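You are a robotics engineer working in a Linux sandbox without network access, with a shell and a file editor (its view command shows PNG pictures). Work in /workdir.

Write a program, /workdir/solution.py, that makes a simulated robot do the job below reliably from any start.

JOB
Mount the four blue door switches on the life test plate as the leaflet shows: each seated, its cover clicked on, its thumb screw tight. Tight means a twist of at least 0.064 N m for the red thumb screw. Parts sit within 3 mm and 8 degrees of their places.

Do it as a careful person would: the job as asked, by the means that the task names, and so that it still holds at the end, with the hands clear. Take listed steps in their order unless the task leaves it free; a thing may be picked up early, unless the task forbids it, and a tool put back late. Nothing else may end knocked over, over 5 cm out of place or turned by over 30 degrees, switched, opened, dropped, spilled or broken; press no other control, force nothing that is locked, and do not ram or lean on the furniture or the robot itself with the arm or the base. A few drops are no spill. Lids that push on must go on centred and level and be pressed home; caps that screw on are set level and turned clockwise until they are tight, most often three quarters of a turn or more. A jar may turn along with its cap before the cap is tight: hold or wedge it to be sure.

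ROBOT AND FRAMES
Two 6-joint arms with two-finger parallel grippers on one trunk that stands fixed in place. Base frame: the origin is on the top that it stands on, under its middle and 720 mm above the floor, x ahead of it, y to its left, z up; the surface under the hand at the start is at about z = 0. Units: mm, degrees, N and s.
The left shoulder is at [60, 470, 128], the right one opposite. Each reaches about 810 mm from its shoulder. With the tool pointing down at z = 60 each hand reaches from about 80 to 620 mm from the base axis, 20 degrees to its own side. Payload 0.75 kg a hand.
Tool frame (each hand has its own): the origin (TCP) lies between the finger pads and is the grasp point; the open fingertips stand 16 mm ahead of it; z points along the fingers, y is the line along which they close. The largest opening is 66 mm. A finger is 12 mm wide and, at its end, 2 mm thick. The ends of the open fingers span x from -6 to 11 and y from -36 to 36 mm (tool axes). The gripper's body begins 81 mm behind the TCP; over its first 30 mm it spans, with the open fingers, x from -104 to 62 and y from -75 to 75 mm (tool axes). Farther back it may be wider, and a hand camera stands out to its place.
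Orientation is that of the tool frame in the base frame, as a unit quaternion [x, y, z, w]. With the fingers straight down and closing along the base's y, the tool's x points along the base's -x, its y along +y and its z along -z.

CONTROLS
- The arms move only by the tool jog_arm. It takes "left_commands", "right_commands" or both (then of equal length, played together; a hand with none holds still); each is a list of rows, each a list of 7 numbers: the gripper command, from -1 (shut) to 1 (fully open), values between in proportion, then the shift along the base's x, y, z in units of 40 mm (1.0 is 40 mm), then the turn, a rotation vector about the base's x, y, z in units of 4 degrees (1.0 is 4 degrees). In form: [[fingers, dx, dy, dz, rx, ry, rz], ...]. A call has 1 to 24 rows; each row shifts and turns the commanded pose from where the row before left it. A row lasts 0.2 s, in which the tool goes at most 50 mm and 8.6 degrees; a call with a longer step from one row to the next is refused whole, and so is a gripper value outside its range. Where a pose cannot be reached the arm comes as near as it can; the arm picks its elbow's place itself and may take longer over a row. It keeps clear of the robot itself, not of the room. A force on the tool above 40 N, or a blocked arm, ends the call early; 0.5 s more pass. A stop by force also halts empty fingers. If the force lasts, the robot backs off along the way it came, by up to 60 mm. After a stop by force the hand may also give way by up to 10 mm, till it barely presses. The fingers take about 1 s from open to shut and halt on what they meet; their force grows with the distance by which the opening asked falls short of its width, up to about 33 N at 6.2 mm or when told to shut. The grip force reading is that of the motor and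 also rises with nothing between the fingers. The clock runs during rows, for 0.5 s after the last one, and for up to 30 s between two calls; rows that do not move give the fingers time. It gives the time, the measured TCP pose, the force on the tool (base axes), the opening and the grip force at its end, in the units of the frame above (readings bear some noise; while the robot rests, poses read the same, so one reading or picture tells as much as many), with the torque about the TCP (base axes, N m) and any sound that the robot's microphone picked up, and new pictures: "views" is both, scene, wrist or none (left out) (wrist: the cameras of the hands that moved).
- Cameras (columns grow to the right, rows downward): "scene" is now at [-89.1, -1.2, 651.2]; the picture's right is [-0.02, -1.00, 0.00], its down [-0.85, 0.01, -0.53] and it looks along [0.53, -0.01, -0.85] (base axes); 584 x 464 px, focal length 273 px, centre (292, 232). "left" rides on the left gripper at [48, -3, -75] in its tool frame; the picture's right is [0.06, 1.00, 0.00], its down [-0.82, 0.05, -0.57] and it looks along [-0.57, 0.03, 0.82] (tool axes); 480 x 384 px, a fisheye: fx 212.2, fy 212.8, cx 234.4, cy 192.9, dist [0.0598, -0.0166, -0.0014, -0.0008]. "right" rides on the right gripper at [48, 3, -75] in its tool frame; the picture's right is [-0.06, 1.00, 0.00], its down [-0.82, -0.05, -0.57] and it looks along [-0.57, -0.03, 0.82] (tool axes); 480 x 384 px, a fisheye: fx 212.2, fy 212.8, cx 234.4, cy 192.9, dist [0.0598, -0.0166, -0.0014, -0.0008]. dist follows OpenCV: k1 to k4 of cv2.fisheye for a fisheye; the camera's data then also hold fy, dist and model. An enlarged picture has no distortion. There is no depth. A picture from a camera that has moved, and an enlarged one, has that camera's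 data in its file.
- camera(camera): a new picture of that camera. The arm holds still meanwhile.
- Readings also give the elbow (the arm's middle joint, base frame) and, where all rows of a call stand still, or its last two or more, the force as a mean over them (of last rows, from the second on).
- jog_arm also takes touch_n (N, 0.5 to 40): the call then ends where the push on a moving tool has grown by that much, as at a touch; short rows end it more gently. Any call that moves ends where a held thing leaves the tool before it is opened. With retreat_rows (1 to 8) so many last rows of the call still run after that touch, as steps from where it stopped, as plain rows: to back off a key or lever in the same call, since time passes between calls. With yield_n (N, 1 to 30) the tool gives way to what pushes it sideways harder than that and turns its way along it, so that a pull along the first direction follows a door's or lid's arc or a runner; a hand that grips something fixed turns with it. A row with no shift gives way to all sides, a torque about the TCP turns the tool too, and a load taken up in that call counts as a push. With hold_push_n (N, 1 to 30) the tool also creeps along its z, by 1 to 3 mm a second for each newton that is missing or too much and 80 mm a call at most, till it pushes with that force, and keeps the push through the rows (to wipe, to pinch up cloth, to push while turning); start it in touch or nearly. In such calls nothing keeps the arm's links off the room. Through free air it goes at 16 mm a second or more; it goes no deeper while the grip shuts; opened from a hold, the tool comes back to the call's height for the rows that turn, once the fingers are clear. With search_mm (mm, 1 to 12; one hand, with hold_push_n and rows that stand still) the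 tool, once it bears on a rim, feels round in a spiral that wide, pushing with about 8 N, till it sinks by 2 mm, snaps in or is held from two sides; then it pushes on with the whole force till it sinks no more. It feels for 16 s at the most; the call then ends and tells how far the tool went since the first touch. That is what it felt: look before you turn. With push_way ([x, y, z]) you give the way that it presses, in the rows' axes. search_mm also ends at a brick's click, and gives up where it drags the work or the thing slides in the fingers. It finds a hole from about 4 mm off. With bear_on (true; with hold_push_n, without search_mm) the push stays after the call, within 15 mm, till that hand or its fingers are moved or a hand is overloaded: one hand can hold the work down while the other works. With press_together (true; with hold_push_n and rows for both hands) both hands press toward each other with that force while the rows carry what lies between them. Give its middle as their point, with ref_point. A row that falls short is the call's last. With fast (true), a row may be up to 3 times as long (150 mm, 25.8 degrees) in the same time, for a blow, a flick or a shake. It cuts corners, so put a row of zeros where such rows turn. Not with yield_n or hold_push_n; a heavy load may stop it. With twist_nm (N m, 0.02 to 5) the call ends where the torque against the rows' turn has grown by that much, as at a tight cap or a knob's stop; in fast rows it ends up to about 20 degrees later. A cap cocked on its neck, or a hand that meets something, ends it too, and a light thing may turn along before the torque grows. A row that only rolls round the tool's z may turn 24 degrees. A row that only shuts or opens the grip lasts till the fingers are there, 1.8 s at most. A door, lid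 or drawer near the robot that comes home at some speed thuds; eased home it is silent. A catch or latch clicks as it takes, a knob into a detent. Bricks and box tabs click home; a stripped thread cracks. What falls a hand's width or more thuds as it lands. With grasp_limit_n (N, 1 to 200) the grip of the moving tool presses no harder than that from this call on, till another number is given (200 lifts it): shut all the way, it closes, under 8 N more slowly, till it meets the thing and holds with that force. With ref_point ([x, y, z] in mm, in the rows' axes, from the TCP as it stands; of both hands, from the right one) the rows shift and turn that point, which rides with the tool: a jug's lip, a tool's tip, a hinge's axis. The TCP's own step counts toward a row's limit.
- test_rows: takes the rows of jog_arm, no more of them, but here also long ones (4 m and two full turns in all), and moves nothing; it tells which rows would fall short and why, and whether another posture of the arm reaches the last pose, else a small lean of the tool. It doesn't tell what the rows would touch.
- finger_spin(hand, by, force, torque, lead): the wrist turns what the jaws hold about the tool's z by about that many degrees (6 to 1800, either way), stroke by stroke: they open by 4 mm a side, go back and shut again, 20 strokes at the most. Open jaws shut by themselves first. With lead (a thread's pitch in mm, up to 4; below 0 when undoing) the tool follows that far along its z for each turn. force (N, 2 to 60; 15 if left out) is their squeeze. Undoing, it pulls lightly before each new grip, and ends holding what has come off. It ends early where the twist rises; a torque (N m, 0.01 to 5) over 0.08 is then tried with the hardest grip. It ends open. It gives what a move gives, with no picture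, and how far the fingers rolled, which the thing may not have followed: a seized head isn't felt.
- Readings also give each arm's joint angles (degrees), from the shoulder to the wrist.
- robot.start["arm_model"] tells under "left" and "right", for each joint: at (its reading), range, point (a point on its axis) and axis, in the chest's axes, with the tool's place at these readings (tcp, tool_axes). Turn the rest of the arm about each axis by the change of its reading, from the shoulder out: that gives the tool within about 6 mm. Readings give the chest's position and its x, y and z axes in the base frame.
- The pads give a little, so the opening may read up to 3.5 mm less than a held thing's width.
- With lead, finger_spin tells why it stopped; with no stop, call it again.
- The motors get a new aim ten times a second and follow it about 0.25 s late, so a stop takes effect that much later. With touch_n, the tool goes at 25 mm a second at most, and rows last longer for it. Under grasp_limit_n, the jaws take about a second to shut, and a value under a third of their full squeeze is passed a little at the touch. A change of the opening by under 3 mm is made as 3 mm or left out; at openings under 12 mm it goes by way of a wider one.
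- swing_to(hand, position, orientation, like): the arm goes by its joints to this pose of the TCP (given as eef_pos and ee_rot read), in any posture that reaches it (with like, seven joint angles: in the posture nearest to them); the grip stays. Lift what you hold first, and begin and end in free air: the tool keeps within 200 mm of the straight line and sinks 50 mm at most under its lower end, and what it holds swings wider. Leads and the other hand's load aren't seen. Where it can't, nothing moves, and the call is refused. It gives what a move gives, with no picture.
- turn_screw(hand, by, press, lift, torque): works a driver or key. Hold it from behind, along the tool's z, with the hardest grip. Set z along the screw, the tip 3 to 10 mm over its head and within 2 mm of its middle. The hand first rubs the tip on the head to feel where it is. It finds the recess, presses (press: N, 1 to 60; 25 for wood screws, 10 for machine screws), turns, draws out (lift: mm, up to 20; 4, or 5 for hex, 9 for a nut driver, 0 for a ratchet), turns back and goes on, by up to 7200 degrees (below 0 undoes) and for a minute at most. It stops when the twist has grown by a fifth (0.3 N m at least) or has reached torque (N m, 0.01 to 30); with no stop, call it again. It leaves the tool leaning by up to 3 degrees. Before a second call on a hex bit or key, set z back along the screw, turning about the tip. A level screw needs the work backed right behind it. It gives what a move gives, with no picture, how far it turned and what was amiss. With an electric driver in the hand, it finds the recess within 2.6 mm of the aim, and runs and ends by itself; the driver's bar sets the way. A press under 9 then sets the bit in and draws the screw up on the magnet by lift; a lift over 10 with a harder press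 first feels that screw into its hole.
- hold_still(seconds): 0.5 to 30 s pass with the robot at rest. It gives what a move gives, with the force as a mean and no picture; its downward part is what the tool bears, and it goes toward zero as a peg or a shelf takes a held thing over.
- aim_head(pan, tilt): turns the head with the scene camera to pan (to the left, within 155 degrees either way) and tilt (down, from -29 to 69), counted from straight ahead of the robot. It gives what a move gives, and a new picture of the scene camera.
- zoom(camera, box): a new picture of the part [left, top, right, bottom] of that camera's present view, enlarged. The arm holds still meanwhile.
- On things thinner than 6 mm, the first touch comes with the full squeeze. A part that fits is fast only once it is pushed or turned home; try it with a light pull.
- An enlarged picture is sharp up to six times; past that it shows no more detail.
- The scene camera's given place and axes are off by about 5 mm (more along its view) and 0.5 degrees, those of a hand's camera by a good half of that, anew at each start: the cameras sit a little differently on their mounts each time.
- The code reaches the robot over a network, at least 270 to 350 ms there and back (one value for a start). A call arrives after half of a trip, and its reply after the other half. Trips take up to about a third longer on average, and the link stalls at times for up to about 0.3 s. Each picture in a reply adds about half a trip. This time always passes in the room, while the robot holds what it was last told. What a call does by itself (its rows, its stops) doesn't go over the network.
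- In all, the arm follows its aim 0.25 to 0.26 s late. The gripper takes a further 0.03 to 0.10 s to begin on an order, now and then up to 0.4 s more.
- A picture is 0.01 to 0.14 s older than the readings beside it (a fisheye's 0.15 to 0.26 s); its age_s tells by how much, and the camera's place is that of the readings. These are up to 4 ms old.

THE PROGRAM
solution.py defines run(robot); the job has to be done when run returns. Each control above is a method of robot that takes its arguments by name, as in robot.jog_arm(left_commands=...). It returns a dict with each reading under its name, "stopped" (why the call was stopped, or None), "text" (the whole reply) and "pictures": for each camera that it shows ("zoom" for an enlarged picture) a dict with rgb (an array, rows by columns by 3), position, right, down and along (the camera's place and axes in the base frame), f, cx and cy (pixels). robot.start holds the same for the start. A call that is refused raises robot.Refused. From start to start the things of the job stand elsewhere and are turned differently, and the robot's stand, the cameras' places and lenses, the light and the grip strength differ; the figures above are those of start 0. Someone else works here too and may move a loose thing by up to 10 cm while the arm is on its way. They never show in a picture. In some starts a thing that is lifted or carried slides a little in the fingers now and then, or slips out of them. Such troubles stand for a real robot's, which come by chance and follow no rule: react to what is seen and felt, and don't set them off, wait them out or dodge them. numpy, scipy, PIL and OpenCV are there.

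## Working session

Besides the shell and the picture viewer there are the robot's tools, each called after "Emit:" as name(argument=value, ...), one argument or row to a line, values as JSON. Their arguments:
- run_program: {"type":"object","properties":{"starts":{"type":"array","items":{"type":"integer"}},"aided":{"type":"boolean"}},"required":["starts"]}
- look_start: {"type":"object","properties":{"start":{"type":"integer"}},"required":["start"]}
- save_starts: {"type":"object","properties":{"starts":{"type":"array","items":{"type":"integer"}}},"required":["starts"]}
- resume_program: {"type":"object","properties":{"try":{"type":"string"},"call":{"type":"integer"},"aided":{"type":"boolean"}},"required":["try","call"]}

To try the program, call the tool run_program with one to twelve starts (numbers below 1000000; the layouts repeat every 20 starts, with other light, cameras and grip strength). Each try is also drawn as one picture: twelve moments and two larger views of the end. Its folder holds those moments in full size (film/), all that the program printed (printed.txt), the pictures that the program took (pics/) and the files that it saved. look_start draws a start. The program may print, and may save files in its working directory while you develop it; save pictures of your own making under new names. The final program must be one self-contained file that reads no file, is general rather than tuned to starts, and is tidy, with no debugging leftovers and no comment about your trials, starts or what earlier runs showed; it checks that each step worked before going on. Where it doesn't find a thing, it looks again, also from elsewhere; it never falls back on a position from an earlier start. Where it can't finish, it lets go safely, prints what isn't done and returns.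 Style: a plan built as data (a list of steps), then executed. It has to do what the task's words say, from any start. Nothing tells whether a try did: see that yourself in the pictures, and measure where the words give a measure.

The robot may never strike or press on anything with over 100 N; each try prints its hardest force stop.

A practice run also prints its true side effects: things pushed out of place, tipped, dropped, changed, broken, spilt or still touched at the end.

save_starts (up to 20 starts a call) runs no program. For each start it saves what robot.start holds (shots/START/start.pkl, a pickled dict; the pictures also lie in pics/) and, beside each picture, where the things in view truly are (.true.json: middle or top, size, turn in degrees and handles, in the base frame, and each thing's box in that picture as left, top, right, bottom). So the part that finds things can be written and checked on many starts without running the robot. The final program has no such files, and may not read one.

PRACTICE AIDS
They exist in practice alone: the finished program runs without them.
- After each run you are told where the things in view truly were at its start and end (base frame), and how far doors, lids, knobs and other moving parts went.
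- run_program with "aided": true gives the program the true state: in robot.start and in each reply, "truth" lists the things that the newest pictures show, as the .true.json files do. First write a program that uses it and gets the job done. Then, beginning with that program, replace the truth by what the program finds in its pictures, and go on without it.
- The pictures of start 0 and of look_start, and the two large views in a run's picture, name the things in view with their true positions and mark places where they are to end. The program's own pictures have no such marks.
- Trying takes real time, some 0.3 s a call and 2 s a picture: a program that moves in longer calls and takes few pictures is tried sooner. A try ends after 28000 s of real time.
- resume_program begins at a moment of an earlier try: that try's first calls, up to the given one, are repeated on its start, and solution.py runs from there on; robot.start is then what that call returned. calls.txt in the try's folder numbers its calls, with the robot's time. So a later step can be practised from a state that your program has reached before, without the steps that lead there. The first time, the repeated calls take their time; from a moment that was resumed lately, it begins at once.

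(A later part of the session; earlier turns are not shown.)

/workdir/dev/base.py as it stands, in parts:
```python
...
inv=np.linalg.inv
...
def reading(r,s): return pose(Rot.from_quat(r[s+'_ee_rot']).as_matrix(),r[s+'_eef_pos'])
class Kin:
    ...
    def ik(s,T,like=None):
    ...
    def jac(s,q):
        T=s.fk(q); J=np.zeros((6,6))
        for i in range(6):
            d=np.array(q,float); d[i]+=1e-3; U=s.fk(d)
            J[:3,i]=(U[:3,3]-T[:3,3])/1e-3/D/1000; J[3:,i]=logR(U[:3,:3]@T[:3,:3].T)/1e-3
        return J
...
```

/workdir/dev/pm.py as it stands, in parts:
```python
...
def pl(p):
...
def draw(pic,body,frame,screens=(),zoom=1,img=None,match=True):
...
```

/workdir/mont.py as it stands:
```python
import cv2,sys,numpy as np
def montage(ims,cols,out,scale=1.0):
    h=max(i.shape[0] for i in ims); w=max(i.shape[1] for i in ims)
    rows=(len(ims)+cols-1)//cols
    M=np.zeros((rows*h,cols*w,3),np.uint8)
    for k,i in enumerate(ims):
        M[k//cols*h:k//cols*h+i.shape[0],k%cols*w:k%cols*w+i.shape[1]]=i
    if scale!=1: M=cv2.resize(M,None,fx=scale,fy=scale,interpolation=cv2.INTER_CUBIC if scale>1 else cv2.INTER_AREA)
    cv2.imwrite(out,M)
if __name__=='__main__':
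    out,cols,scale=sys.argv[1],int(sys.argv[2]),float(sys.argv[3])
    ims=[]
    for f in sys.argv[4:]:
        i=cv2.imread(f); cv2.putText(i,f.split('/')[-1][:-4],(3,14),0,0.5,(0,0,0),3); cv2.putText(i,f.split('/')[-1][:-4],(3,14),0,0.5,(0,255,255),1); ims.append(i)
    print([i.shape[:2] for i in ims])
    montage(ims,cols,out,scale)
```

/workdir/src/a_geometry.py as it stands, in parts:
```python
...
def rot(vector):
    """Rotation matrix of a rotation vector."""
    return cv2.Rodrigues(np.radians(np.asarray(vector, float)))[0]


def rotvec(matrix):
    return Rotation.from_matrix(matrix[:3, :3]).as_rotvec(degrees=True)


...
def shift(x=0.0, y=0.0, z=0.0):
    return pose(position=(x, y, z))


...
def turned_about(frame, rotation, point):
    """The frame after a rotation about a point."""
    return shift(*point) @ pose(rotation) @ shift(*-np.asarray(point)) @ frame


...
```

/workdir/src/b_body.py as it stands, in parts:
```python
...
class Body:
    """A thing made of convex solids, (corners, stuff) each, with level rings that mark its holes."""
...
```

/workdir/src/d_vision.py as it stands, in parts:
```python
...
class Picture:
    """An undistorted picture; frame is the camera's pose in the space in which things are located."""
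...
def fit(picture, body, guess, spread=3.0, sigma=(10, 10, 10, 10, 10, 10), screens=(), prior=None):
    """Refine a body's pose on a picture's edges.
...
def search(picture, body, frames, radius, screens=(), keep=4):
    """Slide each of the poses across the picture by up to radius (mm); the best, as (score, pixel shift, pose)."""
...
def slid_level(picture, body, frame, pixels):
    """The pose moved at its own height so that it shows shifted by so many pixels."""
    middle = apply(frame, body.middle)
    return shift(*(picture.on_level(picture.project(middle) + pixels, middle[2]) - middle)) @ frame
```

View /workdir/start0/pics/000_scene.png

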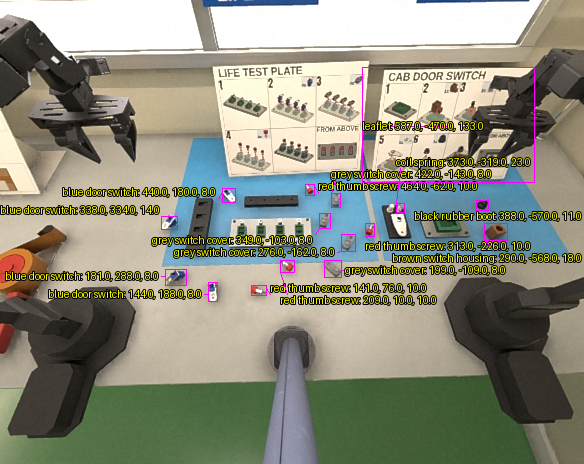

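```bash
cd /workdir; ls runs/002_start0 runs/002_start0/pics runs/008_start0/pics | head -150; ls shots/0 shots/0/pics; cat shots/0/pics/*scene*.true.json | head -c 5000
```

```text
runs/002_start0:
calls.txt
film
film.png
pics
printed.txt
solution.py

runs/002_start0/pics:
000_left.json
000_left.png
000_right.json
000_right.png
000_scene.json
000_scene.png
001_zoom.json
001_zoom.png
002_zoom.json
002_zoom.png
003_zoom.json
003_zoom.png
004_zoom.json
004_zoom.png
005_zoom.json
005_zoom.png
006_zoom.json
006_zoom.png
007_zoom.json
007_zoom.png
008_zoom.json
008_zoom.png
009_zoom.json
009_zoom.png
010_zoom.json
010_zoom.png

runs/008_start0/pics:
000_left.json
000_left.png
000_right.json
000_right.png
000_scene.json
000_scene.png
002_scene.json
002_scene.png
007_zoom.json
007_zoom.png
012_zoom.json
012_zoom.png
017_zoom.json
017_zoom.png
022_zoom.json
022_zoom.png
028_zoom.json
028_zoom.png
034_zoom.json
034_zoom.png
040_zoom.json
040_zoom.png
045_zoom.json
045_zoom.png
046_scene.json
046_scene.png
051_zoom.json
051_zoom.png
057_zoom.json
057_zoom.png
062_zoom.json
062_zoom.png
067_zoom.json
067_zoom.png
072_zoom.json
072_zoom.png
077_zoom.json
077_zoom.png
082_zoom.json
082_zoom.png
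088_zoom.json
088_zoom.png
093_zoom.json
093_zoom.png
098_zoom.json
098_zoom.png
102_zoom.json
102_zoom.png
107_zoom.json
107_zoom.png
108_scene.json
108_scene.png
112_zoom.json
112_zoom.png
117_zoom.json
117_zoom.png
121_zoom.json
121_zoom.png
126_zoom.json
126_zoom.png
130_zoom.json
130_zoom.png
132_zoom.json
132_zoom.png
134_zoom.json
134_zoom.png
137_scene.json
137_scene.png
141_zoom.json
141_zoom.png
146_zoom.json
146_zoom.png
150_zoom.json
150_zoom.png
155_zoom.json
155_zoom.png
159_zoom.json
159_zoom.png
165_zoom.json
165_zoom.png
169_zoom.json
169_zoom.png
170_scene.json
170_scene.png
174_zoom.json
174_zoom.png
179_zoom.json
179_zoom.png
183_zoom.json
183_zoom.png
188_zoom.json
188_zoom.png
193_zoom.json
193_zoom.png
shots/0:
pics
start.pkl

shots/0/pics:
000_left.json
000_left.png
000_left.true.json
000_right.json
000_right.png
000_right.true.json
000_scene.json
000_scene.png
000_scene.true.json
{"time_s": 0.0, "things": [{"name": "blue door switch", "centre": [144.0, 188.0, 8.0], "size": [45.0, 18.0, 28.0], "yaw": -172.0, "tilt": 29, "foot_top_z": [-15.0, 31.0], "box": [208, 282, 217, 301]}, {"name": "blue door switch", "centre": [338.0, 334.0, 14.0], "size": [45.0, 18.0, 28.0], "yaw": 157.0, "tilt": 0, "foot_top_z": [0.0, 28.0], "box": [161, 216, 177, 229]}, {"name": "blue door switch", "centre": [440.0, 180.0, 8.0], "size": [45.0, 18.0, 28.0], "yaw": -134.0, "tilt": 29, "foot_top_z": [-15.0, 31.0], "box": [222, 188, 235, 202]}, {"name": "blue door switch", "centre": [181.0, 288.0, 8.0], "size": [45.0, 18.0, 28.0], "yaw": 122.0, "tilt": 29, "foot_top_z": [-15.0, 31.0], "box": [165, 269, 186, 285]}, {"name": "grey switch cover", "centre": [349.0, -103.0, 8.0], "size": [50.0, 22.0, 15.0], "yaw": -22.0, "tilt": 0, "foot_top_z": [0.0, 15.0], "box": [319, 213, 330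, 228]}, {"name": "red thumb screw", "centre": [464.0, -62.0, 10.0], "size": [20.0, 20.0, 37.0], "yaw": 23.0, "tilt": 90, "foot_top_z": [0.0, 20.0], "box": [305, 184, 314, 195]}, {"name": "grey switch cover", "centre": [199.0, -109.0, 8.0], "size": [50.0, 22.0, 15.0], "yaw": 41.0, "tilt": 0, "foot_top_z": [0.0, 15.0], "box": [324, 260, 341, 277]}, {"name": "red thumb screw", "centre": [313.0, -226.0, 10.0], "size": [20.0, 20.0, 37.0], "yaw": -30.0, "tilt": 90, "foot_top_z": [0.0, 20.0], "box": [365, 223, 374, 236]}, {"name": "grey switch cover", "centre": [422.0, -143.0, 8.0], "size": [50.0, 22.0, 15.0], "yaw": -11.0, "tilt": 0, "foot_top_z": [0.0, 15.0], "box": [331, 193, 340, 207]}, {"name": "red thumb screw", "centre": [141.0, 76.0, 10.0], "size": [20.0, 20.0, 37.0], "yaw": -107.0, "tilt": 90, "foot_top_z": [0.0, 20.0], "box": [251, 285, 266, 295]}, {"name": "grey switch cover", "centre": [276.0, -162.0, 8.0], "size": [50.0, 22.0, 15.0], "yaw": -32.0, "tilt": 0, "foot_top_z": [0.0, 15.0], "box": [341, 234, 355, 251]}, {"name": "red thumb screw", "centre": [209.0, 10.0, 10.0], "size": [20.0, 20.0, 37.0], "yaw": 51.0, "tilt": 90, "foot_top_z": [0.0, 20.0], "box": [280, 260, 294, 272]}, {"name": "black rubber boot", "centre": [388.0, -570.0, 11.0], "size": [26.0, 26.0, 22.0], "yaw": -90.0, "tilt": 0, "foot_top_z": [0.0, 22.0], "box": [476, 200, 488, 210]}, {"name": "leaflet", "centre": [587.0, -470.0, 133.0], "size": [420.0, 193.0, 265.0], "yaw": -90.0, "tilt": 0, "foot_top_z": [0.0, 265.0], "box": [362, 67, 534, 182]}, {"name": "coil spring", "centre": [373.0, -319.0, 23.0], "size": [14.0, 14.0, 25.0], "yaw": -90.0, "tilt": 0, "foot_top_z": [10.0, 35.0], "box": [396, 203, 404, 212]}, {"name": "brown switch housing", "centre": [290.0, -568.0, 18.0], "size": [44.0, 28.0,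 36.0], "yaw": -78.0, "tilt": 0, "foot_top_z": [0.0, 36.0], "box": [484, 223, 507, 240]}]}
```

```bash
cd /workdir; cat runs/002_start0/calls.txt; python3 mont.py pics/a.png 3 0.85 runs/002_start0/pics/00[1-6]_zoom.png; python3 mont.py pics/b.png 4 0.8 runs/008_start0/pics/{007,012,028,051,072,093,098,102,112,130,141,174}_zoom.png
```

```text
1 0.2 s zoom
2 0.9 s zoom
3 1.4 s zoom
4 2.1 s zoom
5 2.6 s zoom
6 3.2 s zoom
7 3.8 s zoom
8 4.3 s zoom
9 4.9 s zoom
10 5.6 s zoom
[(464, 584), (464, 584), (464, 584), (464, 584), (464, 584), (464, 584)]
[(480, 480), (480, 480), (480, 480), (480, 480), (480, 480), (480, 480), (480, 480), (480, 480), (480, 480), (480, 480), (480, 480), (480, 480)]
```

View /workdir/pics/a.png

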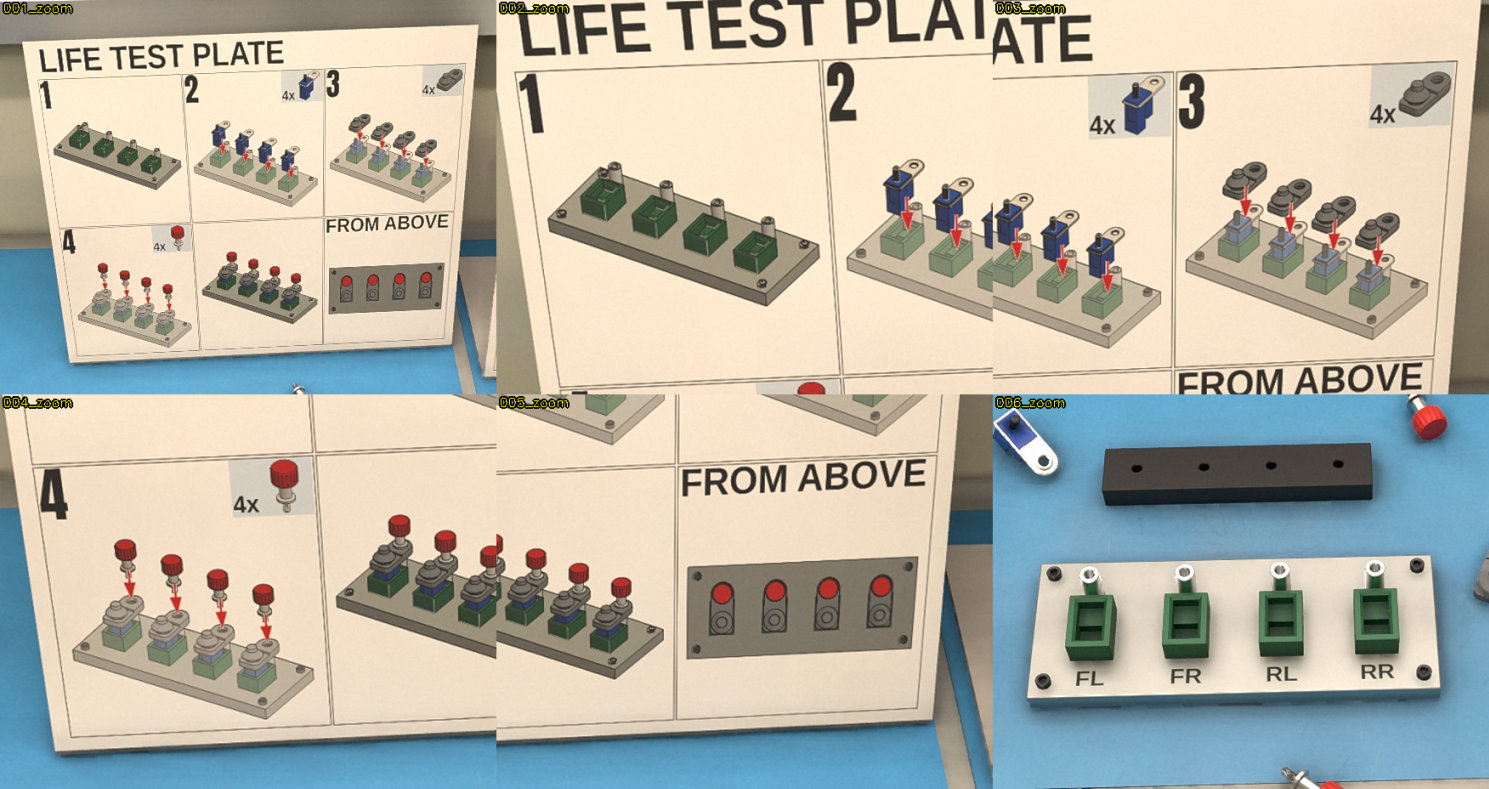

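View /workdir/pics/b.png

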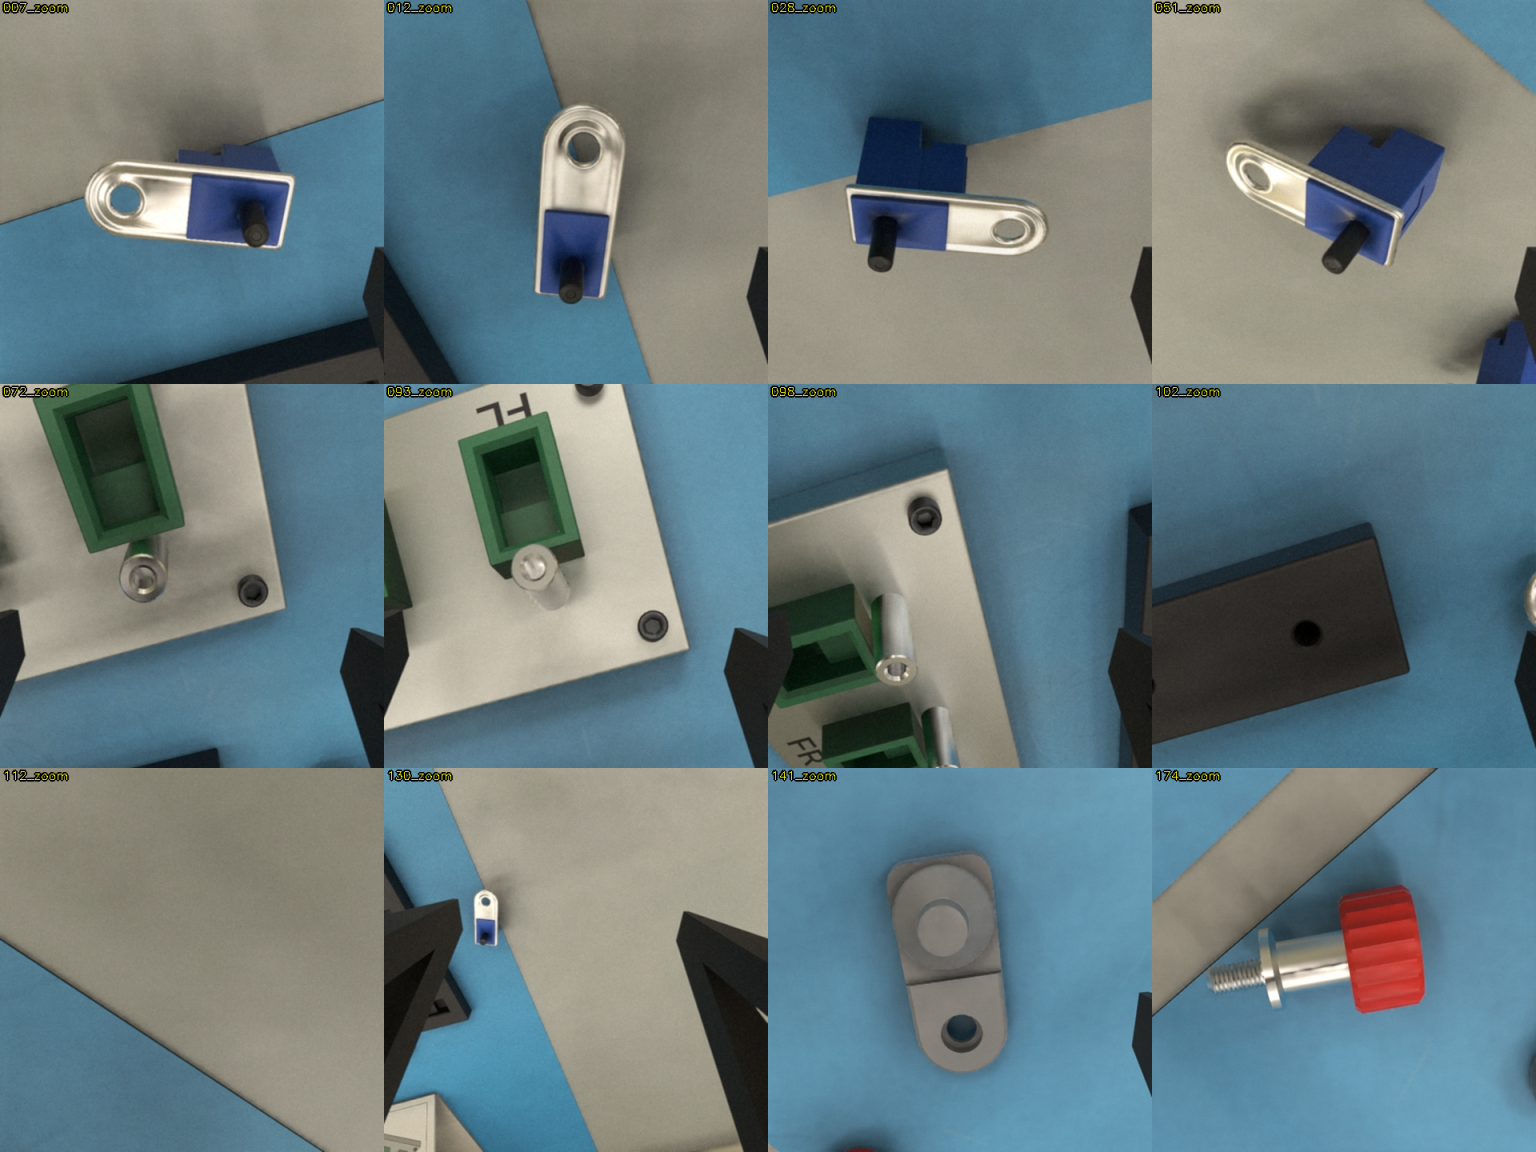

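```bash
cd /workdir; cat runs/007_start0/solution.py; cat dev/an1.py; python3 - <<'E'
import pickle,numpy as np
r=pickle.load(open('dev/fit3.pkl','rb'))
for k in ('sw','cover','screw','socket'): print(k,{a:round(b,2) for a,b in r[k].items()})
log=pickle.load(open('runs/007_start0/log.pkl','rb'))
print(len(log)); print([ (i,e['pic']['name']) for i,e in enumerate(log) if 'pic' in e])
print(log[5]['r']['text'])
E
```

```text
import sys; sys.path.insert(0,'/workdir/dev')
from base import *
def run(robot):
    log=[]
    try: go(robot,log)
    finally: save(log)
def go(robot,log):
    L=Arm(robot,'left',log); rng=np.random.default_rng(0)
    T0=pose(DOWN,[335,100,110]); jgo(L,T0,hold=2); q0=L.k.ik(T0)
    sg=np.array([1,1,-1,1,1,1.])
    for a in [*np.arange(0,3.1,.5),*np.arange(2.5,-3.1,-.5),*np.arange(-2.5,0.1,.5)]:
        L.rows([L.k.fk(q0+a*sg)]); log[-1]['tag']='hyst'
        L.zoom([145,60,325,240],'hyst')
    for s in (1,2,4):
        L.r=robot.hold_still(seconds=s); log.append(dict(side='left',cmd=L.cmd,tag='hold',r={k:v for k,v in L.r.items() if k!='pictures'}))
    d=np.array([0.45,1.0,-1.0,1.2,1.3,0.9])
    for tag,amps in (('d1',np.linspace(2,.6,8)),('d2',np.repeat(np.linspace(1.6,.7,4),1)),('d4',np.linspace(1.5,.7,12))):
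        for k in range(6):
            T=pose(rv(rng.normal(size=3)*3)@DOWN,np.array([335,100,110])+rng.normal(size=3)*12); q=L.k.ik(T)
            L.rows(jline(L,q)+[L.k.fk(q+d*a*(-1)**i) for i,a in enumerate(amps)]+[T]); log[-1]['tag']=tag
            if k<3: L.zoom([145,60,325,240],'dith')
import sys; sys.path.insert(0,'/workdir/dev')
from base import *
np.set_printoptions(precision=2,suppress=True,linewidth=200,floatmode='fixed',sign=' ')
log=pickle.load(open(sys.argv[1],'rb'))
for i,e in enumerate(log):
    if 'r' not in e: continue
    s=e['side']; k=Kin(s); r=e['r']; T=reading(r,s); q=k.ik(T); qc=k.ik(e['cmd'])
    tau=k.jac(q).T@np.r_[r[s+'_contact_force'],r[s+'_moment']]
    print(e.get('tag'),'dp',T[:3,3]-e['cmd'][:3,3],'dq',qc-q,'tau',tau)
sw {'t0': -8.45, 'tw': 8.52, 'tc': 27.27, 'b0': -7.02, 'b1': 5.35, 'n1': 8.68, 'b2': 16.39, 'bw': 6.37, 'nz': 9.17, 'fz': 6.81, 'z1': 25.06, 'z2': 26.41, 'c0': -7.24, 'c1': 13.72, 'cw': 7.17, 'z3': 27.97, 'pr': 2.72, 'z4': 39.31, 'hx': 27.5, 'hr': 3.74}
cover {'x0': -10.91, 'r': 4.46, 'w': 11, 'x1': 13.96, 'hx': 27.24, 'z1': 5.45, 'z2': 5.37, 'z3': 7.18, 'ch': 0.26, 'r0': 9.3, 'r1': 10.7, 'z4': 9.42, 'r2': 5.21, 'z5': 14.69, 'r3': 4.98, 'z6': 18.52, 'h2': 27.39, 'hr': 4.98}
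screw {'r0': 1.75, 'z1': 10.66, 'r1': 7.14, 'z2': 12.35, 'r2': 4.57, 'z3': 24.91, 'r3': 9.2, 'r4': 10.07, 'r5': 9.16, 'z4': 37}
socket {'x0': -33.58, 'x1': 53.02, 'w': 111.23, 'z0': 11.69, 'bx0': -25.07, 'bx1': 44.81, 'by': 102.97, 'br': 4.08, 'bz': 15.88, 'pitch': 52, 's0': -11.68, 's1': 20.75, 'sw': 11.88, 'sz': 27.81, 'i0': -7.32, 'i1': 17.14, 'iw': 7.15, 'c': 1.5, 'cz': 1.5, 'fx': 5.87, 'f1': 19.67, 'hx': 27.5, 'pr': 5.17, 'pz': 38.18, 'hr': 3.26}
81
[(2, 'hyst'), (4, 'hyst'), (6, 'hyst'), (8, 'hyst'), (10, 'hyst'), (12, 'hyst'), (14, 'hyst'), (16, 'hyst'), (18, 'hyst'), (20, 'hyst'), (22, 'hyst'), (24, 'hyst'), (26, 'hyst'), (28, 'hyst'), (30, 'hyst'), (32, 'hyst'), (34, 'hyst'), (36, 'hyst'), (38, 'hyst'), (40, 'hyst'), (42, 'hyst'), (44, 'hyst'), (46, 'hyst'), (48, 'hyst'), (50, 'hyst'), (55, 'dith'), (57, 'dith'), (59, 'dith'), (64, 'dith'), (66, 'dith'), (68, 'dith'), (73, 'dith'), (75, 'dith'), (77, 'dith')]
clock: 7.5
left_eef_pos: [325.0, 98.5, 103.3]
left_ee_rot: [-0.003, 1.0, 0.01, -0.01]
left_contact_force: [-2.0, 2.9, 0.0]
left_moment: [-0.05, -0.06, -0.05]
left_opening: 66.0
left_grasp_force: 0.0
left_joint angles: [54.4, 23.1, 0.0, 82.0, 0.3, 76.6, 54.6]
left_elbow: [160.0, 329.9, 380.9]
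right_eef_pos: [394.6, -469.7, 202.4]
right_ee_rot: [-0.003, 1.0, -0.001, -0.01]
right_contact_force: [-0.5, -0.7, -0.3]
right_moment: [0.01, -0.02, 0.02]
right_opening: 66.0
right_grasp_force: 0.1
right_joint angles: [0.1, -3.7, 0.0, 99.2, -0.1, 85.6, -0.3]
right_elbow: [100.0, -470.0, 431.2]
left joints allow a turn about the tool's z of: [230.0, -120.0]
chest position: [-0.0, -0.0, 127.9]
chest axes: [[1.0, 0.0, 0.0], [0.0, 1.0, 0.0], [0.0, 0.0, 1.0]]
head pan, tilt: [-1.0, 57.8]
```

```bash
cd /workdir; cat > dev/an2.py <<'E'
import sys,pickle; sys.path.insert(0,'/workdir/dev'); sys.path.insert(0,'/workdir')
import base as B
from pm import *
from mont import montage
np.set_printoptions(precision=2,suppress=True,linewidth=200,floatmode='fixed',sign=' ')
res=pickle.load(open('/workdir/dev/fit3.pkl','rb'))
b=Body(*pl(res['socket']),spacing=2)
log=pickle.load(open(sys.argv[1],'rb')); k=B.Kin('left')
F=shift(301,50,0); first=True; ims=[]
for i,e in enumerate(log):
    if 'pic' not in e: continue
    d=e['pic']; P=Picture(d)
    if first:
        fr=[turned_about(shift(0,0,z)@F,rot([0,0,a]),[301,100,0]) for a in range(-8,9,2) for z in (-8,0,8)]
        c=search(P,b,fr,20,keep=4)
        f=max((fit(P,b,slid_level(P,b,G,s),spread=3,sigma=(20,20,20,8,8,8)) for _,s,G in c),key=lambda f:f.quality); first=False
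    else:
        c=search(P,b,[F],6,keep=1); f=fit(P,b,slid_level(P,b,F,c[0][1]),spread=2)
    f=fit(P,b,f.frame,spread=1); F=f.frame
    T=d['T']; true=shift(301,50,0)@inv(F)@T
    q=k.ik(T); dq=k.ik(true)-q
    print(d['name'],'%.2f'%f.quality,'read',T[:3,3],'true-read',true[:3,3]-T[:3,3],rotvec(true[:3,:3]@T[:3,:3].T),'dq',dq,'lag',k.ik(log[i-1]['cmd'])-q)
    if len(ims)<2 or i==len(log)-4: ims.append(draw(P,b,F))
montage(ims,3,'/workdir/pics/a.png',1)
E
OMP_NUM_THREADS=1 python3 dev/an2.py runs/007_start0/log.pkl
```

```text
hyst 0.73 read [ 331.50  106.10  106.60] true-read [-2.75 -2.90  2.53] [-1.77 -0.55  1.16] dq [ 0.23 -1.15  1.31  0.62 -1.90  1.23] lag [-0.04  0.75 -1.86  0.33  0.49 -0.12]
hyst 0.72 read [ 328.80  102.40  105.00] true-read [-2.77 -2.87  2.45] [-1.77 -0.55  1.16] dq [ 0.23 -1.16  1.33  0.62 -1.93  1.23] lag [-0.02  0.65 -1.73  0.68  0.57  0.05]
hyst 0.69 read [ 325.00   98.50  103.30] true-read [-2.35 -3.08  2.19] [-1.77 -0.56  1.17] dq [ 0.21 -1.08  1.27  0.61 -1.97  1.20] lag [-0.00  0.49 -1.53  0.72  0.44 -0.28]
hyst 0.66 read [ 320.80   95.10  102.10] true-read [-2.53 -3.26  2.33] [-1.73 -0.53  1.16] dq [ 0.24 -1.06  1.21  0.62 -1.90  1.20] lag [ 0.08  0.49 -1.48  0.61  0.34 -0.04]
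hyst 0.64 read [ 316.30   90.90  100.60] true-read [-2.79 -3.23  2.13] [-1.72 -0.56  1.21] dq [ 0.27 -1.09  1.30  0.59 -1.98  1.28] lag [ 0.02  0.35 -1.27  0.64  0.20 -0.00]
hyst 0.63 read [ 312.90   87.40   98.80] true-read [-2.56 -2.97  2.34] [-1.76 -0.49  1.20] dq [ 0.20 -1.13  1.32  0.67 -1.98  1.15] lag [ 0.12  0.17 -1.06  0.67  0.10  0.20]
hyst 0.59 read [ 308.20   83.40   97.60] true-read [-2.17 -3.10  2.70] [-1.80 -0.27  1.26] dq [ 0.08 -1.03  1.11  0.88 -1.78  1.02] lag [ 0.18  0.35 -1.30  0.42  0.48 -0.03]
hyst 0.60 read [ 309.70   83.20   97.70] true-read [-2.56 -3.04  2.54] [-1.80 -0.30  1.20] dq [ 0.13 -1.08  1.22  0.84 -1.85  1.03] lag [-0.39 -0.12 -0.80  0.40  0.28 -0.59]
hyst 0.63 read [ 312.90   84.80   97.50] true-read [-2.96 -3.40  2.33] [-1.79 -0.43  1.16] dq [ 0.24 -1.09  1.27  0.72 -1.95  1.15] lag [-0.71 -0.63 -0.31  0.53 -0.08 -1.06]
hyst 0.63 read [ 318.30   87.50   96.20] true-read [-2.70 -3.22  2.59] [-1.71 -0.56  1.19] dq [ 0.26 -1.11  1.25  0.58 -1.91  1.25] lag [-0.58 -1.16 -0.01  0.29 -0.08 -0.86]
hyst 0.65 read [ 322.70   91.70   97.30] true-read [-2.55 -3.15  2.29] [-1.70 -0.57  1.18] dq [ 0.25 -1.08  1.25  0.57 -1.92  1.25] lag [-0.59 -1.16 -0.09  0.40 -0.12 -0.67]
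hyst 0.68 read [ 327.30   95.80   98.90] true-read [-2.68 -3.14  2.39] [-1.72 -0.53  1.19] dq [ 0.25 -1.08  1.25  0.61 -1.89  1.26] lag [-0.48 -0.81 -0.62  0.25  0.49 -0.76]
hyst 0.72 read [ 331.60   98.80  100.60] true-read [-2.62 -3.05  2.48] [-1.75 -0.52  1.17] dq [ 0.23 -1.10  1.25  0.62 -1.87  1.23] lag [-0.61 -0.92 -0.39  0.43  0.35 -0.95]
hyst 0.73 read [ 336.40  103.10  102.30] true-read [-2.53 -3.16  2.48] [-1.72 -0.54  1.17] dq [ 0.23 -1.06  1.19  0.61 -1.82  1.25] lag [-0.44 -1.08 -0.11  0.23 -0.07 -0.40]
hyst 0.70 read [ 340.00  106.00  103.80] true-read [-2.46 -2.97  2.20] [-1.75 -0.50  1.15] dq [ 0.19 -1.05  1.24  0.65 -1.86  1.20] lag [-0.61 -1.09 -0.09  0.33  0.00 -0.73]
hyst 0.76 read [ 344.70  110.60  105.70] true-read [-2.62 -3.05  2.37] [-1.76 -0.45  1.14] dq [ 0.19 -1.05  1.19  0.70 -1.78  1.20] lag [-0.50 -1.00 -0.16  0.33 -0.00 -0.87]
hyst 0.79 read [ 348.40  113.90  107.60] true-read [-2.65 -3.10  2.27] [-1.74 -0.47  1.10] dq [ 0.22 -1.03  1.17  0.66 -1.77  1.20] lag [-0.63 -0.95 -0.16  0.41  0.05 -0.70]
hyst 0.78 read [ 351.90  118.50  108.10] true-read [-2.93 -2.98  2.20] [-1.86 -0.48  1.06] dq [ 0.20 -1.13  1.34  0.74 -1.92  1.14] lag [-0.59 -0.87 -0.50  0.30  0.27 -0.90]
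hyst 0.80 read [ 356.70  122.40  110.30] true-read [-2.74 -2.68  2.46] [-1.85 -0.56  1.06] dq [ 0.19 -1.19  1.38  0.68 -1.93  1.16] lag [-0.43 -0.89 -0.33  0.09  0.20 -0.26]
hyst 0.78 read [ 355.90  123.20  110.10] true-read [-2.38 -2.56  2.34] [-1.82 -0.58  1.04] dq [ 0.15 -1.15  1.34  0.65 -1.92  1.12] lag [-0.00 -0.41 -0.83  0.73  0.38  0.02]
hyst 0.78 read [ 351.90  121.30  110.20] true-read [-2.62 -2.60  2.29] [-1.89 -0.46  1.05] dq [ 0.12 -1.16  1.38  0.80 -1.94  1.02] lag [ 0.28  0.19 -1.43  0.45  0.71  0.52]
hyst 0.79 read [ 347.20  116.50  111.30] true-read [-2.73 -2.90  2.24] [-1.78 -0.49  1.11] dq [ 0.20 -1.09  1.27  0.68 -1.84  1.20] lag [-0.01  0.32 -1.14  0.83  0.35 -0.17]
hyst 0.76 read [ 344.20  113.30  110.10] true-read [-2.57 -2.83  2.17] [-1.73 -0.49  1.14] dq [ 0.19 -1.06  1.25  0.66 -1.83  1.19] lag [ 0.36  0.34 -1.10  0.34  0.34  0.47]
hyst 0.71 read [ 338.70  109.20  108.40] true-read [-2.44 -2.85  2.27] [-1.70 -0.51  1.19] dq [ 0.20 -1.05  1.21  0.62 -1.81  1.24] lag [ 0.20  0.44 -1.30  0.35  0.41  0.33]
hyst 0.74 read [ 334.20  105.70  106.80] true-read [-2.69 -2.85  2.28] [-1.78 -0.51  1.14] dq [ 0.21 -1.13  1.33  0.66 -1.93  1.18] lag [ 0.09  0.53 -1.47  0.61  0.53 -0.18]
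dith 0.74 read [ 334.50   96.60  106.80] true-read [-2.77 -3.21  2.24] [-1.70 -0.49  1.14] dq [ 0.25 -1.04  1.20  0.61 -1.82  1.27] lag [-0.25 -0.27 -1.07  0.71  0.45 -0.34]
dith 0.66 read [ 318.10   94.50  104.50] true-read [-2.57 -3.12  2.15] [-1.70 -0.55  1.15] dq [ 0.22 -1.07  1.22  0.61 -1.86  1.24] lag [-0.26 -0.17 -0.93  0.52  0.52 -0.18]
dith 0.67 read [ 323.60   96.90   98.80] true-read [-2.35 -2.34  3.01] [-1.77 -0.48  1.28] dq [ 0.19 -1.17  1.35  0.62 -1.96  1.15] lag [-0.29 -0.21 -1.07  0.70  0.38 -0.32]
dith 0.72 read [ 350.00   86.40  119.60] true-read [-2.32 -3.19  2.60] [-1.74 -0.41  1.15] dq [ 0.17 -1.03  1.19  0.70 -1.81  1.17] lag [-0.50 -0.51 -0.81  0.81  0.18 -0.34]
dith 0.78 read [ 330.30  117.80  126.80] true-read [-2.49 -3.32  1.95] [-1.77 -0.61  1.12] dq [ 0.21 -1.08  1.21  0.67 -1.89  1.24] lag [-0.33 -0.46 -0.63  0.59  0.56 -0.10]
dith 0.70 read [ 318.70  101.30  111.30] true-read [-2.62 -3.39  2.00] [-1.71 -0.59  1.11] dq [ 0.24 -1.07  1.20  0.64 -1.88  1.22] lag [-0.29 -0.29 -0.87  0.47  0.53 -0.09]
dith 0.71 read [ 317.10   93.10  113.30] true-read [-3.08 -3.59  2.25] [-1.86 -0.37  1.03] dq [ 0.25 -1.01  1.09  0.72 -1.79  1.23] lag [-0.39 -0.34 -1.04  0.58  0.80 -0.38]
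dith 0.68 read [ 325.30   97.40   89.60] true-read [-2.04 -2.90  2.42] [-1.69 -0.53  1.26] dq [ 0.12 -1.11  1.30  0.74 -1.94  1.03] lag [-0.30 -0.31 -0.94  0.56  0.60 -0.14]
dith 0.72 read [ 349.60   92.30  123.10] true-read [-2.03 -2.79  2.59] [-1.70 -0.45  1.27] dq [ 0.12 -1.08  1.29  0.70 -1.89  1.15] lag [-0.26 -0.32 -0.84  0.67  0.62 -0.20]
```

```bash
cd /workdir; cat > dev/an3.py <<'E'
import sys; sys.path.insert(0,'/workdir/dev')
from base import *
np.set_printoptions(precision=2,suppress=True,linewidth=200,floatmode='fixed',sign=' ')
for f in sys.argv[1:]:
    log=pickle.load(open(f,'rb')); X=[];Y=[]
    for i,e in enumerate(log):
        if 'r' not in e or e.get('tag') not in('hyst',): continue
        s=e['side']; k=Kin(s); r=e['r']; T=reading(r,s); q=k.ik(T); qc=k.ik(e['cmd'])
        tau=k.jac(q).T@np.r_[r[s+'_contact_force'],r[s+'_moment']]
        X.append(qc-q);Y.append(tau)
    X=np.array(X);Y=np.array(Y)
    if not len(X): continue
    for j in range(6):
        A=np.c_[X[:,j],np.ones(len(X))]; c,*_=np.linalg.lstsq(A,Y[:,j],rcond=None)
        print(f,j,'Nm/deg %.3f  Nm/rad %.1f zero at %.2f res %.3f'%(c[0],c[0]*57.3,-c[1]/c[0],np.std(A@c-Y[:,j])),'range',X[:,j].min().round(2),X[:,j].max().round(2))
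E
python3 dev/an3.py runs/007_start0/log.pkl runs/007_start3/log.pkl;  OMP_NUM_THREADS=1 python3 dev/an1.py runs/007_start3/log.pkl | head -32
```

```text
runs/007_start0/log.pkl 0 Nm/deg -0.224  Nm/rad -12.9 zero at -0.44 res 0.256 range -0.71 0.36
runs/007_start0/log.pkl 1 Nm/deg 0.374  Nm/rad 21.4 zero at -0.36 res 0.197 range -1.16 0.75
runs/007_start0/log.pkl 2 Nm/deg -1.710  Nm/rad -98.0 zero at -0.84 res 0.408 range -1.86 -0.01
runs/007_start0/log.pkl 3 Nm/deg -0.299  Nm/rad -17.1 zero at 0.34 res 0.114 range 0.09 0.83
runs/007_start0/log.pkl 4 Nm/deg 1.869  Nm/rad 107.1 zero at 0.28 res 0.505 range -0.12 0.71
runs/007_start0/log.pkl 5 Nm/deg -0.071  Nm/rad -4.1 zero at -0.34 res 0.026 range -1.06 0.52
runs/007_start3/log.pkl 0 Nm/deg 0.015  Nm/rad 0.8 zero at 1.21 res 0.293 range -0.57 0.28
runs/007_start3/log.pkl 1 Nm/deg 0.229  Nm/rad 13.1 zero at -0.46 res 0.207 range -1.45 0.61
runs/007_start3/log.pkl 2 Nm/deg -1.488  Nm/rad -85.3 zero at -0.95 res 0.422 range -1.62 0.04
runs/007_start3/log.pkl 3 Nm/deg -0.109  Nm/rad -6.3 zero at 0.13 res 0.119 range -0.15 0.63
runs/007_start3/log.pkl 4 Nm/deg 1.089  Nm/rad 62.4 zero at 0.35 res 0.492 range -0.45 0.77
runs/007_start3/log.pkl 5 Nm/deg -0.117  Nm/rad -6.7 zero at -0.26 res 0.028 range -0.88 0.25
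None dp [-2.00  6.20 -3.00] dq [ 0.16  0.57 -1.50  0.23  0.24 -0.12] tau [-0.04  0.22  0.74  0.03  0.48  0.02]
hyst dp [-1.90  6.00 -2.90] dq [ 0.19  0.60 -1.52  0.16  0.32 -0.08] tau [-0.11  0.47  1.02 -0.07  0.59 -0.01]
hyst dp [ 0.03  6.27 -3.32] dq [ 0.24  0.58 -1.59  0.54  0.68 -0.00] tau [ 0.30  0.35  0.97  0.07  0.54 -0.03]
hyst dp [-1.09  5.48 -3.25] dq [ 0.11  0.56 -1.53  0.43  0.59  0.02] tau [-0.05  0.06  0.85 -0.10  0.61 -0.07]
hyst dp [-0.95  5.94 -2.80] dq [ 0.20  0.61 -1.53  0.31  0.48  0.25] tau [ 0.68  0.32  1.06  0.15  0.63 -0.08]
hyst dp [ 0.25  5.85 -3.25] dq [ 0.28  0.51 -1.47  0.38  0.61 -0.02] tau [-0.50  0.02  0.80 -0.30  0.59 -0.06]
hyst dp [-0.11  5.31 -3.62] dq [ 0.09  0.32 -1.24  0.63  0.38 -0.16] tau [ 0.05  0.56  0.93 -0.03  0.44 -0.03]
hyst dp [-0.21  5.01 -4.09] dq [ 0.08  0.29 -1.28  0.58  0.50 -0.06] tau [ 0.28  0.33  0.82  0.04  0.46 -0.07]
hyst dp [-3.71  0.81 -5.72] dq [-0.36 -0.17 -0.87  0.08  0.45 -0.37] tau [-0.23 -0.37 -0.30 -0.08 -0.05  0.04]
hyst dp [-3.15 -0.15 -7.35] dq [-0.41 -0.83 -0.13  0.20 -0.16 -0.57] tau [-0.34  0.04 -0.18 -0.10 -0.15  0.03]
hyst dp [ -2.85   0.14 -11.20] dq [-0.33 -1.18 -0.33  0.11  0.13 -0.45] tau [ 0.14 -0.04 -1.12  0.10 -0.84  0.02]
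hyst dp [ -2.79  -0.22 -11.65] dq [-0.37 -1.45 -0.00  0.18 -0.21 -0.63] tau [-0.19 -0.03 -1.01  0.01 -0.72  0.04]
hyst dp [ -3.37   0.17 -11.52] dq [-0.27 -1.11 -0.52 -0.15  0.26 -0.10] tau [ 0.03 -0.39 -1.27  0.06 -0.78  0.03]
hyst dp [ -4.40  -0.20 -10.60] dq [-0.55 -0.92 -0.65  0.22  0.30 -0.49] tau [-0.31  0.04 -0.96 -0.09 -0.74  0.04]
hyst dp [ -3.77  -0.32 -11.59] dq [-0.49 -1.15 -0.47  0.21  0.20 -0.56] tau [-0.24  0.10 -1.00 -0.04 -0.79  0.04]
hyst dp [ -4.69  -0.28 -10.19] dq [-0.57 -1.05 -0.35  0.19 -0.17 -0.88] tau [ 0.27 -0.36 -1.08  0.14 -0.61  0.02]
hyst dp [ -3.84  -0.59 -10.79] dq [-0.50 -1.19 -0.24  0.19 -0.11 -0.38] tau [ 0.35 -0.23 -1.15  0.22 -0.73  0.06]
hyst dp [ -3.34  -0.45 -10.51] dq [-0.39 -1.34  0.04  0.06 -0.45 -0.37] tau [-0.04 -0.48 -1.26  0.03 -0.74  0.07]
hyst dp [ -3.68  -0.56 -10.54] dq [-0.42 -0.80 -0.81  0.06  0.63 -0.69] tau [ 0.01 -0.03 -0.77  0.02 -0.57  0.04]
hyst dp [ -3.05  -0.51 -10.37] dq [-0.40 -1.03 -0.42  0.15  0.19 -0.25] tau [ 0.09 -0.16 -0.97  0.05 -0.65  0.02]
hyst dp [ 0.12  3.94 -8.84] dq [ 0.16 -0.42 -1.08  0.39  0.68  0.04] tau [ 0.06  0.13 -0.58 -0.06 -0.50 -0.05]
hyst dp [-0.94  5.75 -7.01] dq [ 0.25  0.15 -1.62  0.27  0.77  0.08] tau [-0.61  0.24  0.70 -0.25  0.42 -0.02]
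hyst dp [-1.34  5.81 -2.99] dq [ 0.08  0.54 -1.43  0.57  0.38 -0.01] tau [ 0.16 -0.01  0.43  0.04  0.30 -0.02]
hyst dp [-1.49  4.92 -3.19] dq [ 0.02  0.35 -1.18  0.49  0.22  0.09] tau [ 0.07  0.40  1.15  0.00  0.66 -0.02]
hyst dp [-1.27  5.28 -3.99] dq [ 0.09  0.39 -1.41  0.43  0.47 -0.15] tau [-0.50 -0.06  0.82 -0.24  0.63 -0.02]
hyst dp [-0.50  5.50 -3.50] dq [ 0.18  0.36 -1.26  0.42  0.35 -0.04] tau [ 0.14  0.02  0.76 -0.01  0.53 -0.05]
hold dp [-1.10  4.90 -3.40] dq [ 0.08  0.34 -1.22  0.42  0.32 -0.14] tau [ 0.32  0.35  1.02  0.11  0.58 -0.02]
hold dp [-1.10  4.50 -3.30] dq [ 0.08  0.35 -1.20  0.35  0.40 -0.13] tau [-0.29  0.25  0.85 -0.16  0.53 -0.03]
hold dp [-1.20  4.00 -3.10] dq [ 0.03  0.29 -1.08  0.35  0.32 -0.17] tau [-0.29  0.28  0.55 -0.12  0.26 -0.04]
d1 dp [-0.46  1.63 -8.64] dq [-0.19 -0.62 -0.71  0.64  0.55 -0.15] tau [ 0.28  0.35 -0.19  0.15 -0.34  0.01]
d1 dp [-0.61  1.38 -8.30] dq [-0.11 -0.60 -0.70  0.34  0.58 -0.22] tau [-0.22 -0.02 -0.56 -0.11 -0.44  0.01]
d1 dp [-0.81  2.63 -7.30] dq [-0.10 -0.41 -0.76  0.53  0.43 -0.19] tau [-0.14 -0.28 -0.85 -0.01 -0.47 -0.02]
```

```bash
cd /workdir; python3 - <<'E'
import cv2,numpy as np
from mont import montage
ims=[cv2.imread(f'runs/008_start0/pics/{n}.png') for n in ('130_zoom','132_zoom','134_zoom')]
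ims=[(255*(i/255.)**0.5).astype(np.uint8) for i in ims]
a=cv2.imread('runs/008_start0/pics/000_left.png'); a=(255*(a/255.)**0.5).astype(np.uint8)
b=cv2.imread('runs/008_start0/pics/000_scene.png'); b=(255*(b/255.)**0.6).astype(np.uint8)
montage(ims+[cv2.resize(a,(480,384)),cv2.resize(b[0:200,0:200],(480,480),interpolation=cv2.INTER_CUBIC),cv2.resize(b[0:200,384:584],(480,480),interpolation=cv2.INTER_CUBIC)],3,'pics/a.png',1)
E
```

```text
(no output)
```

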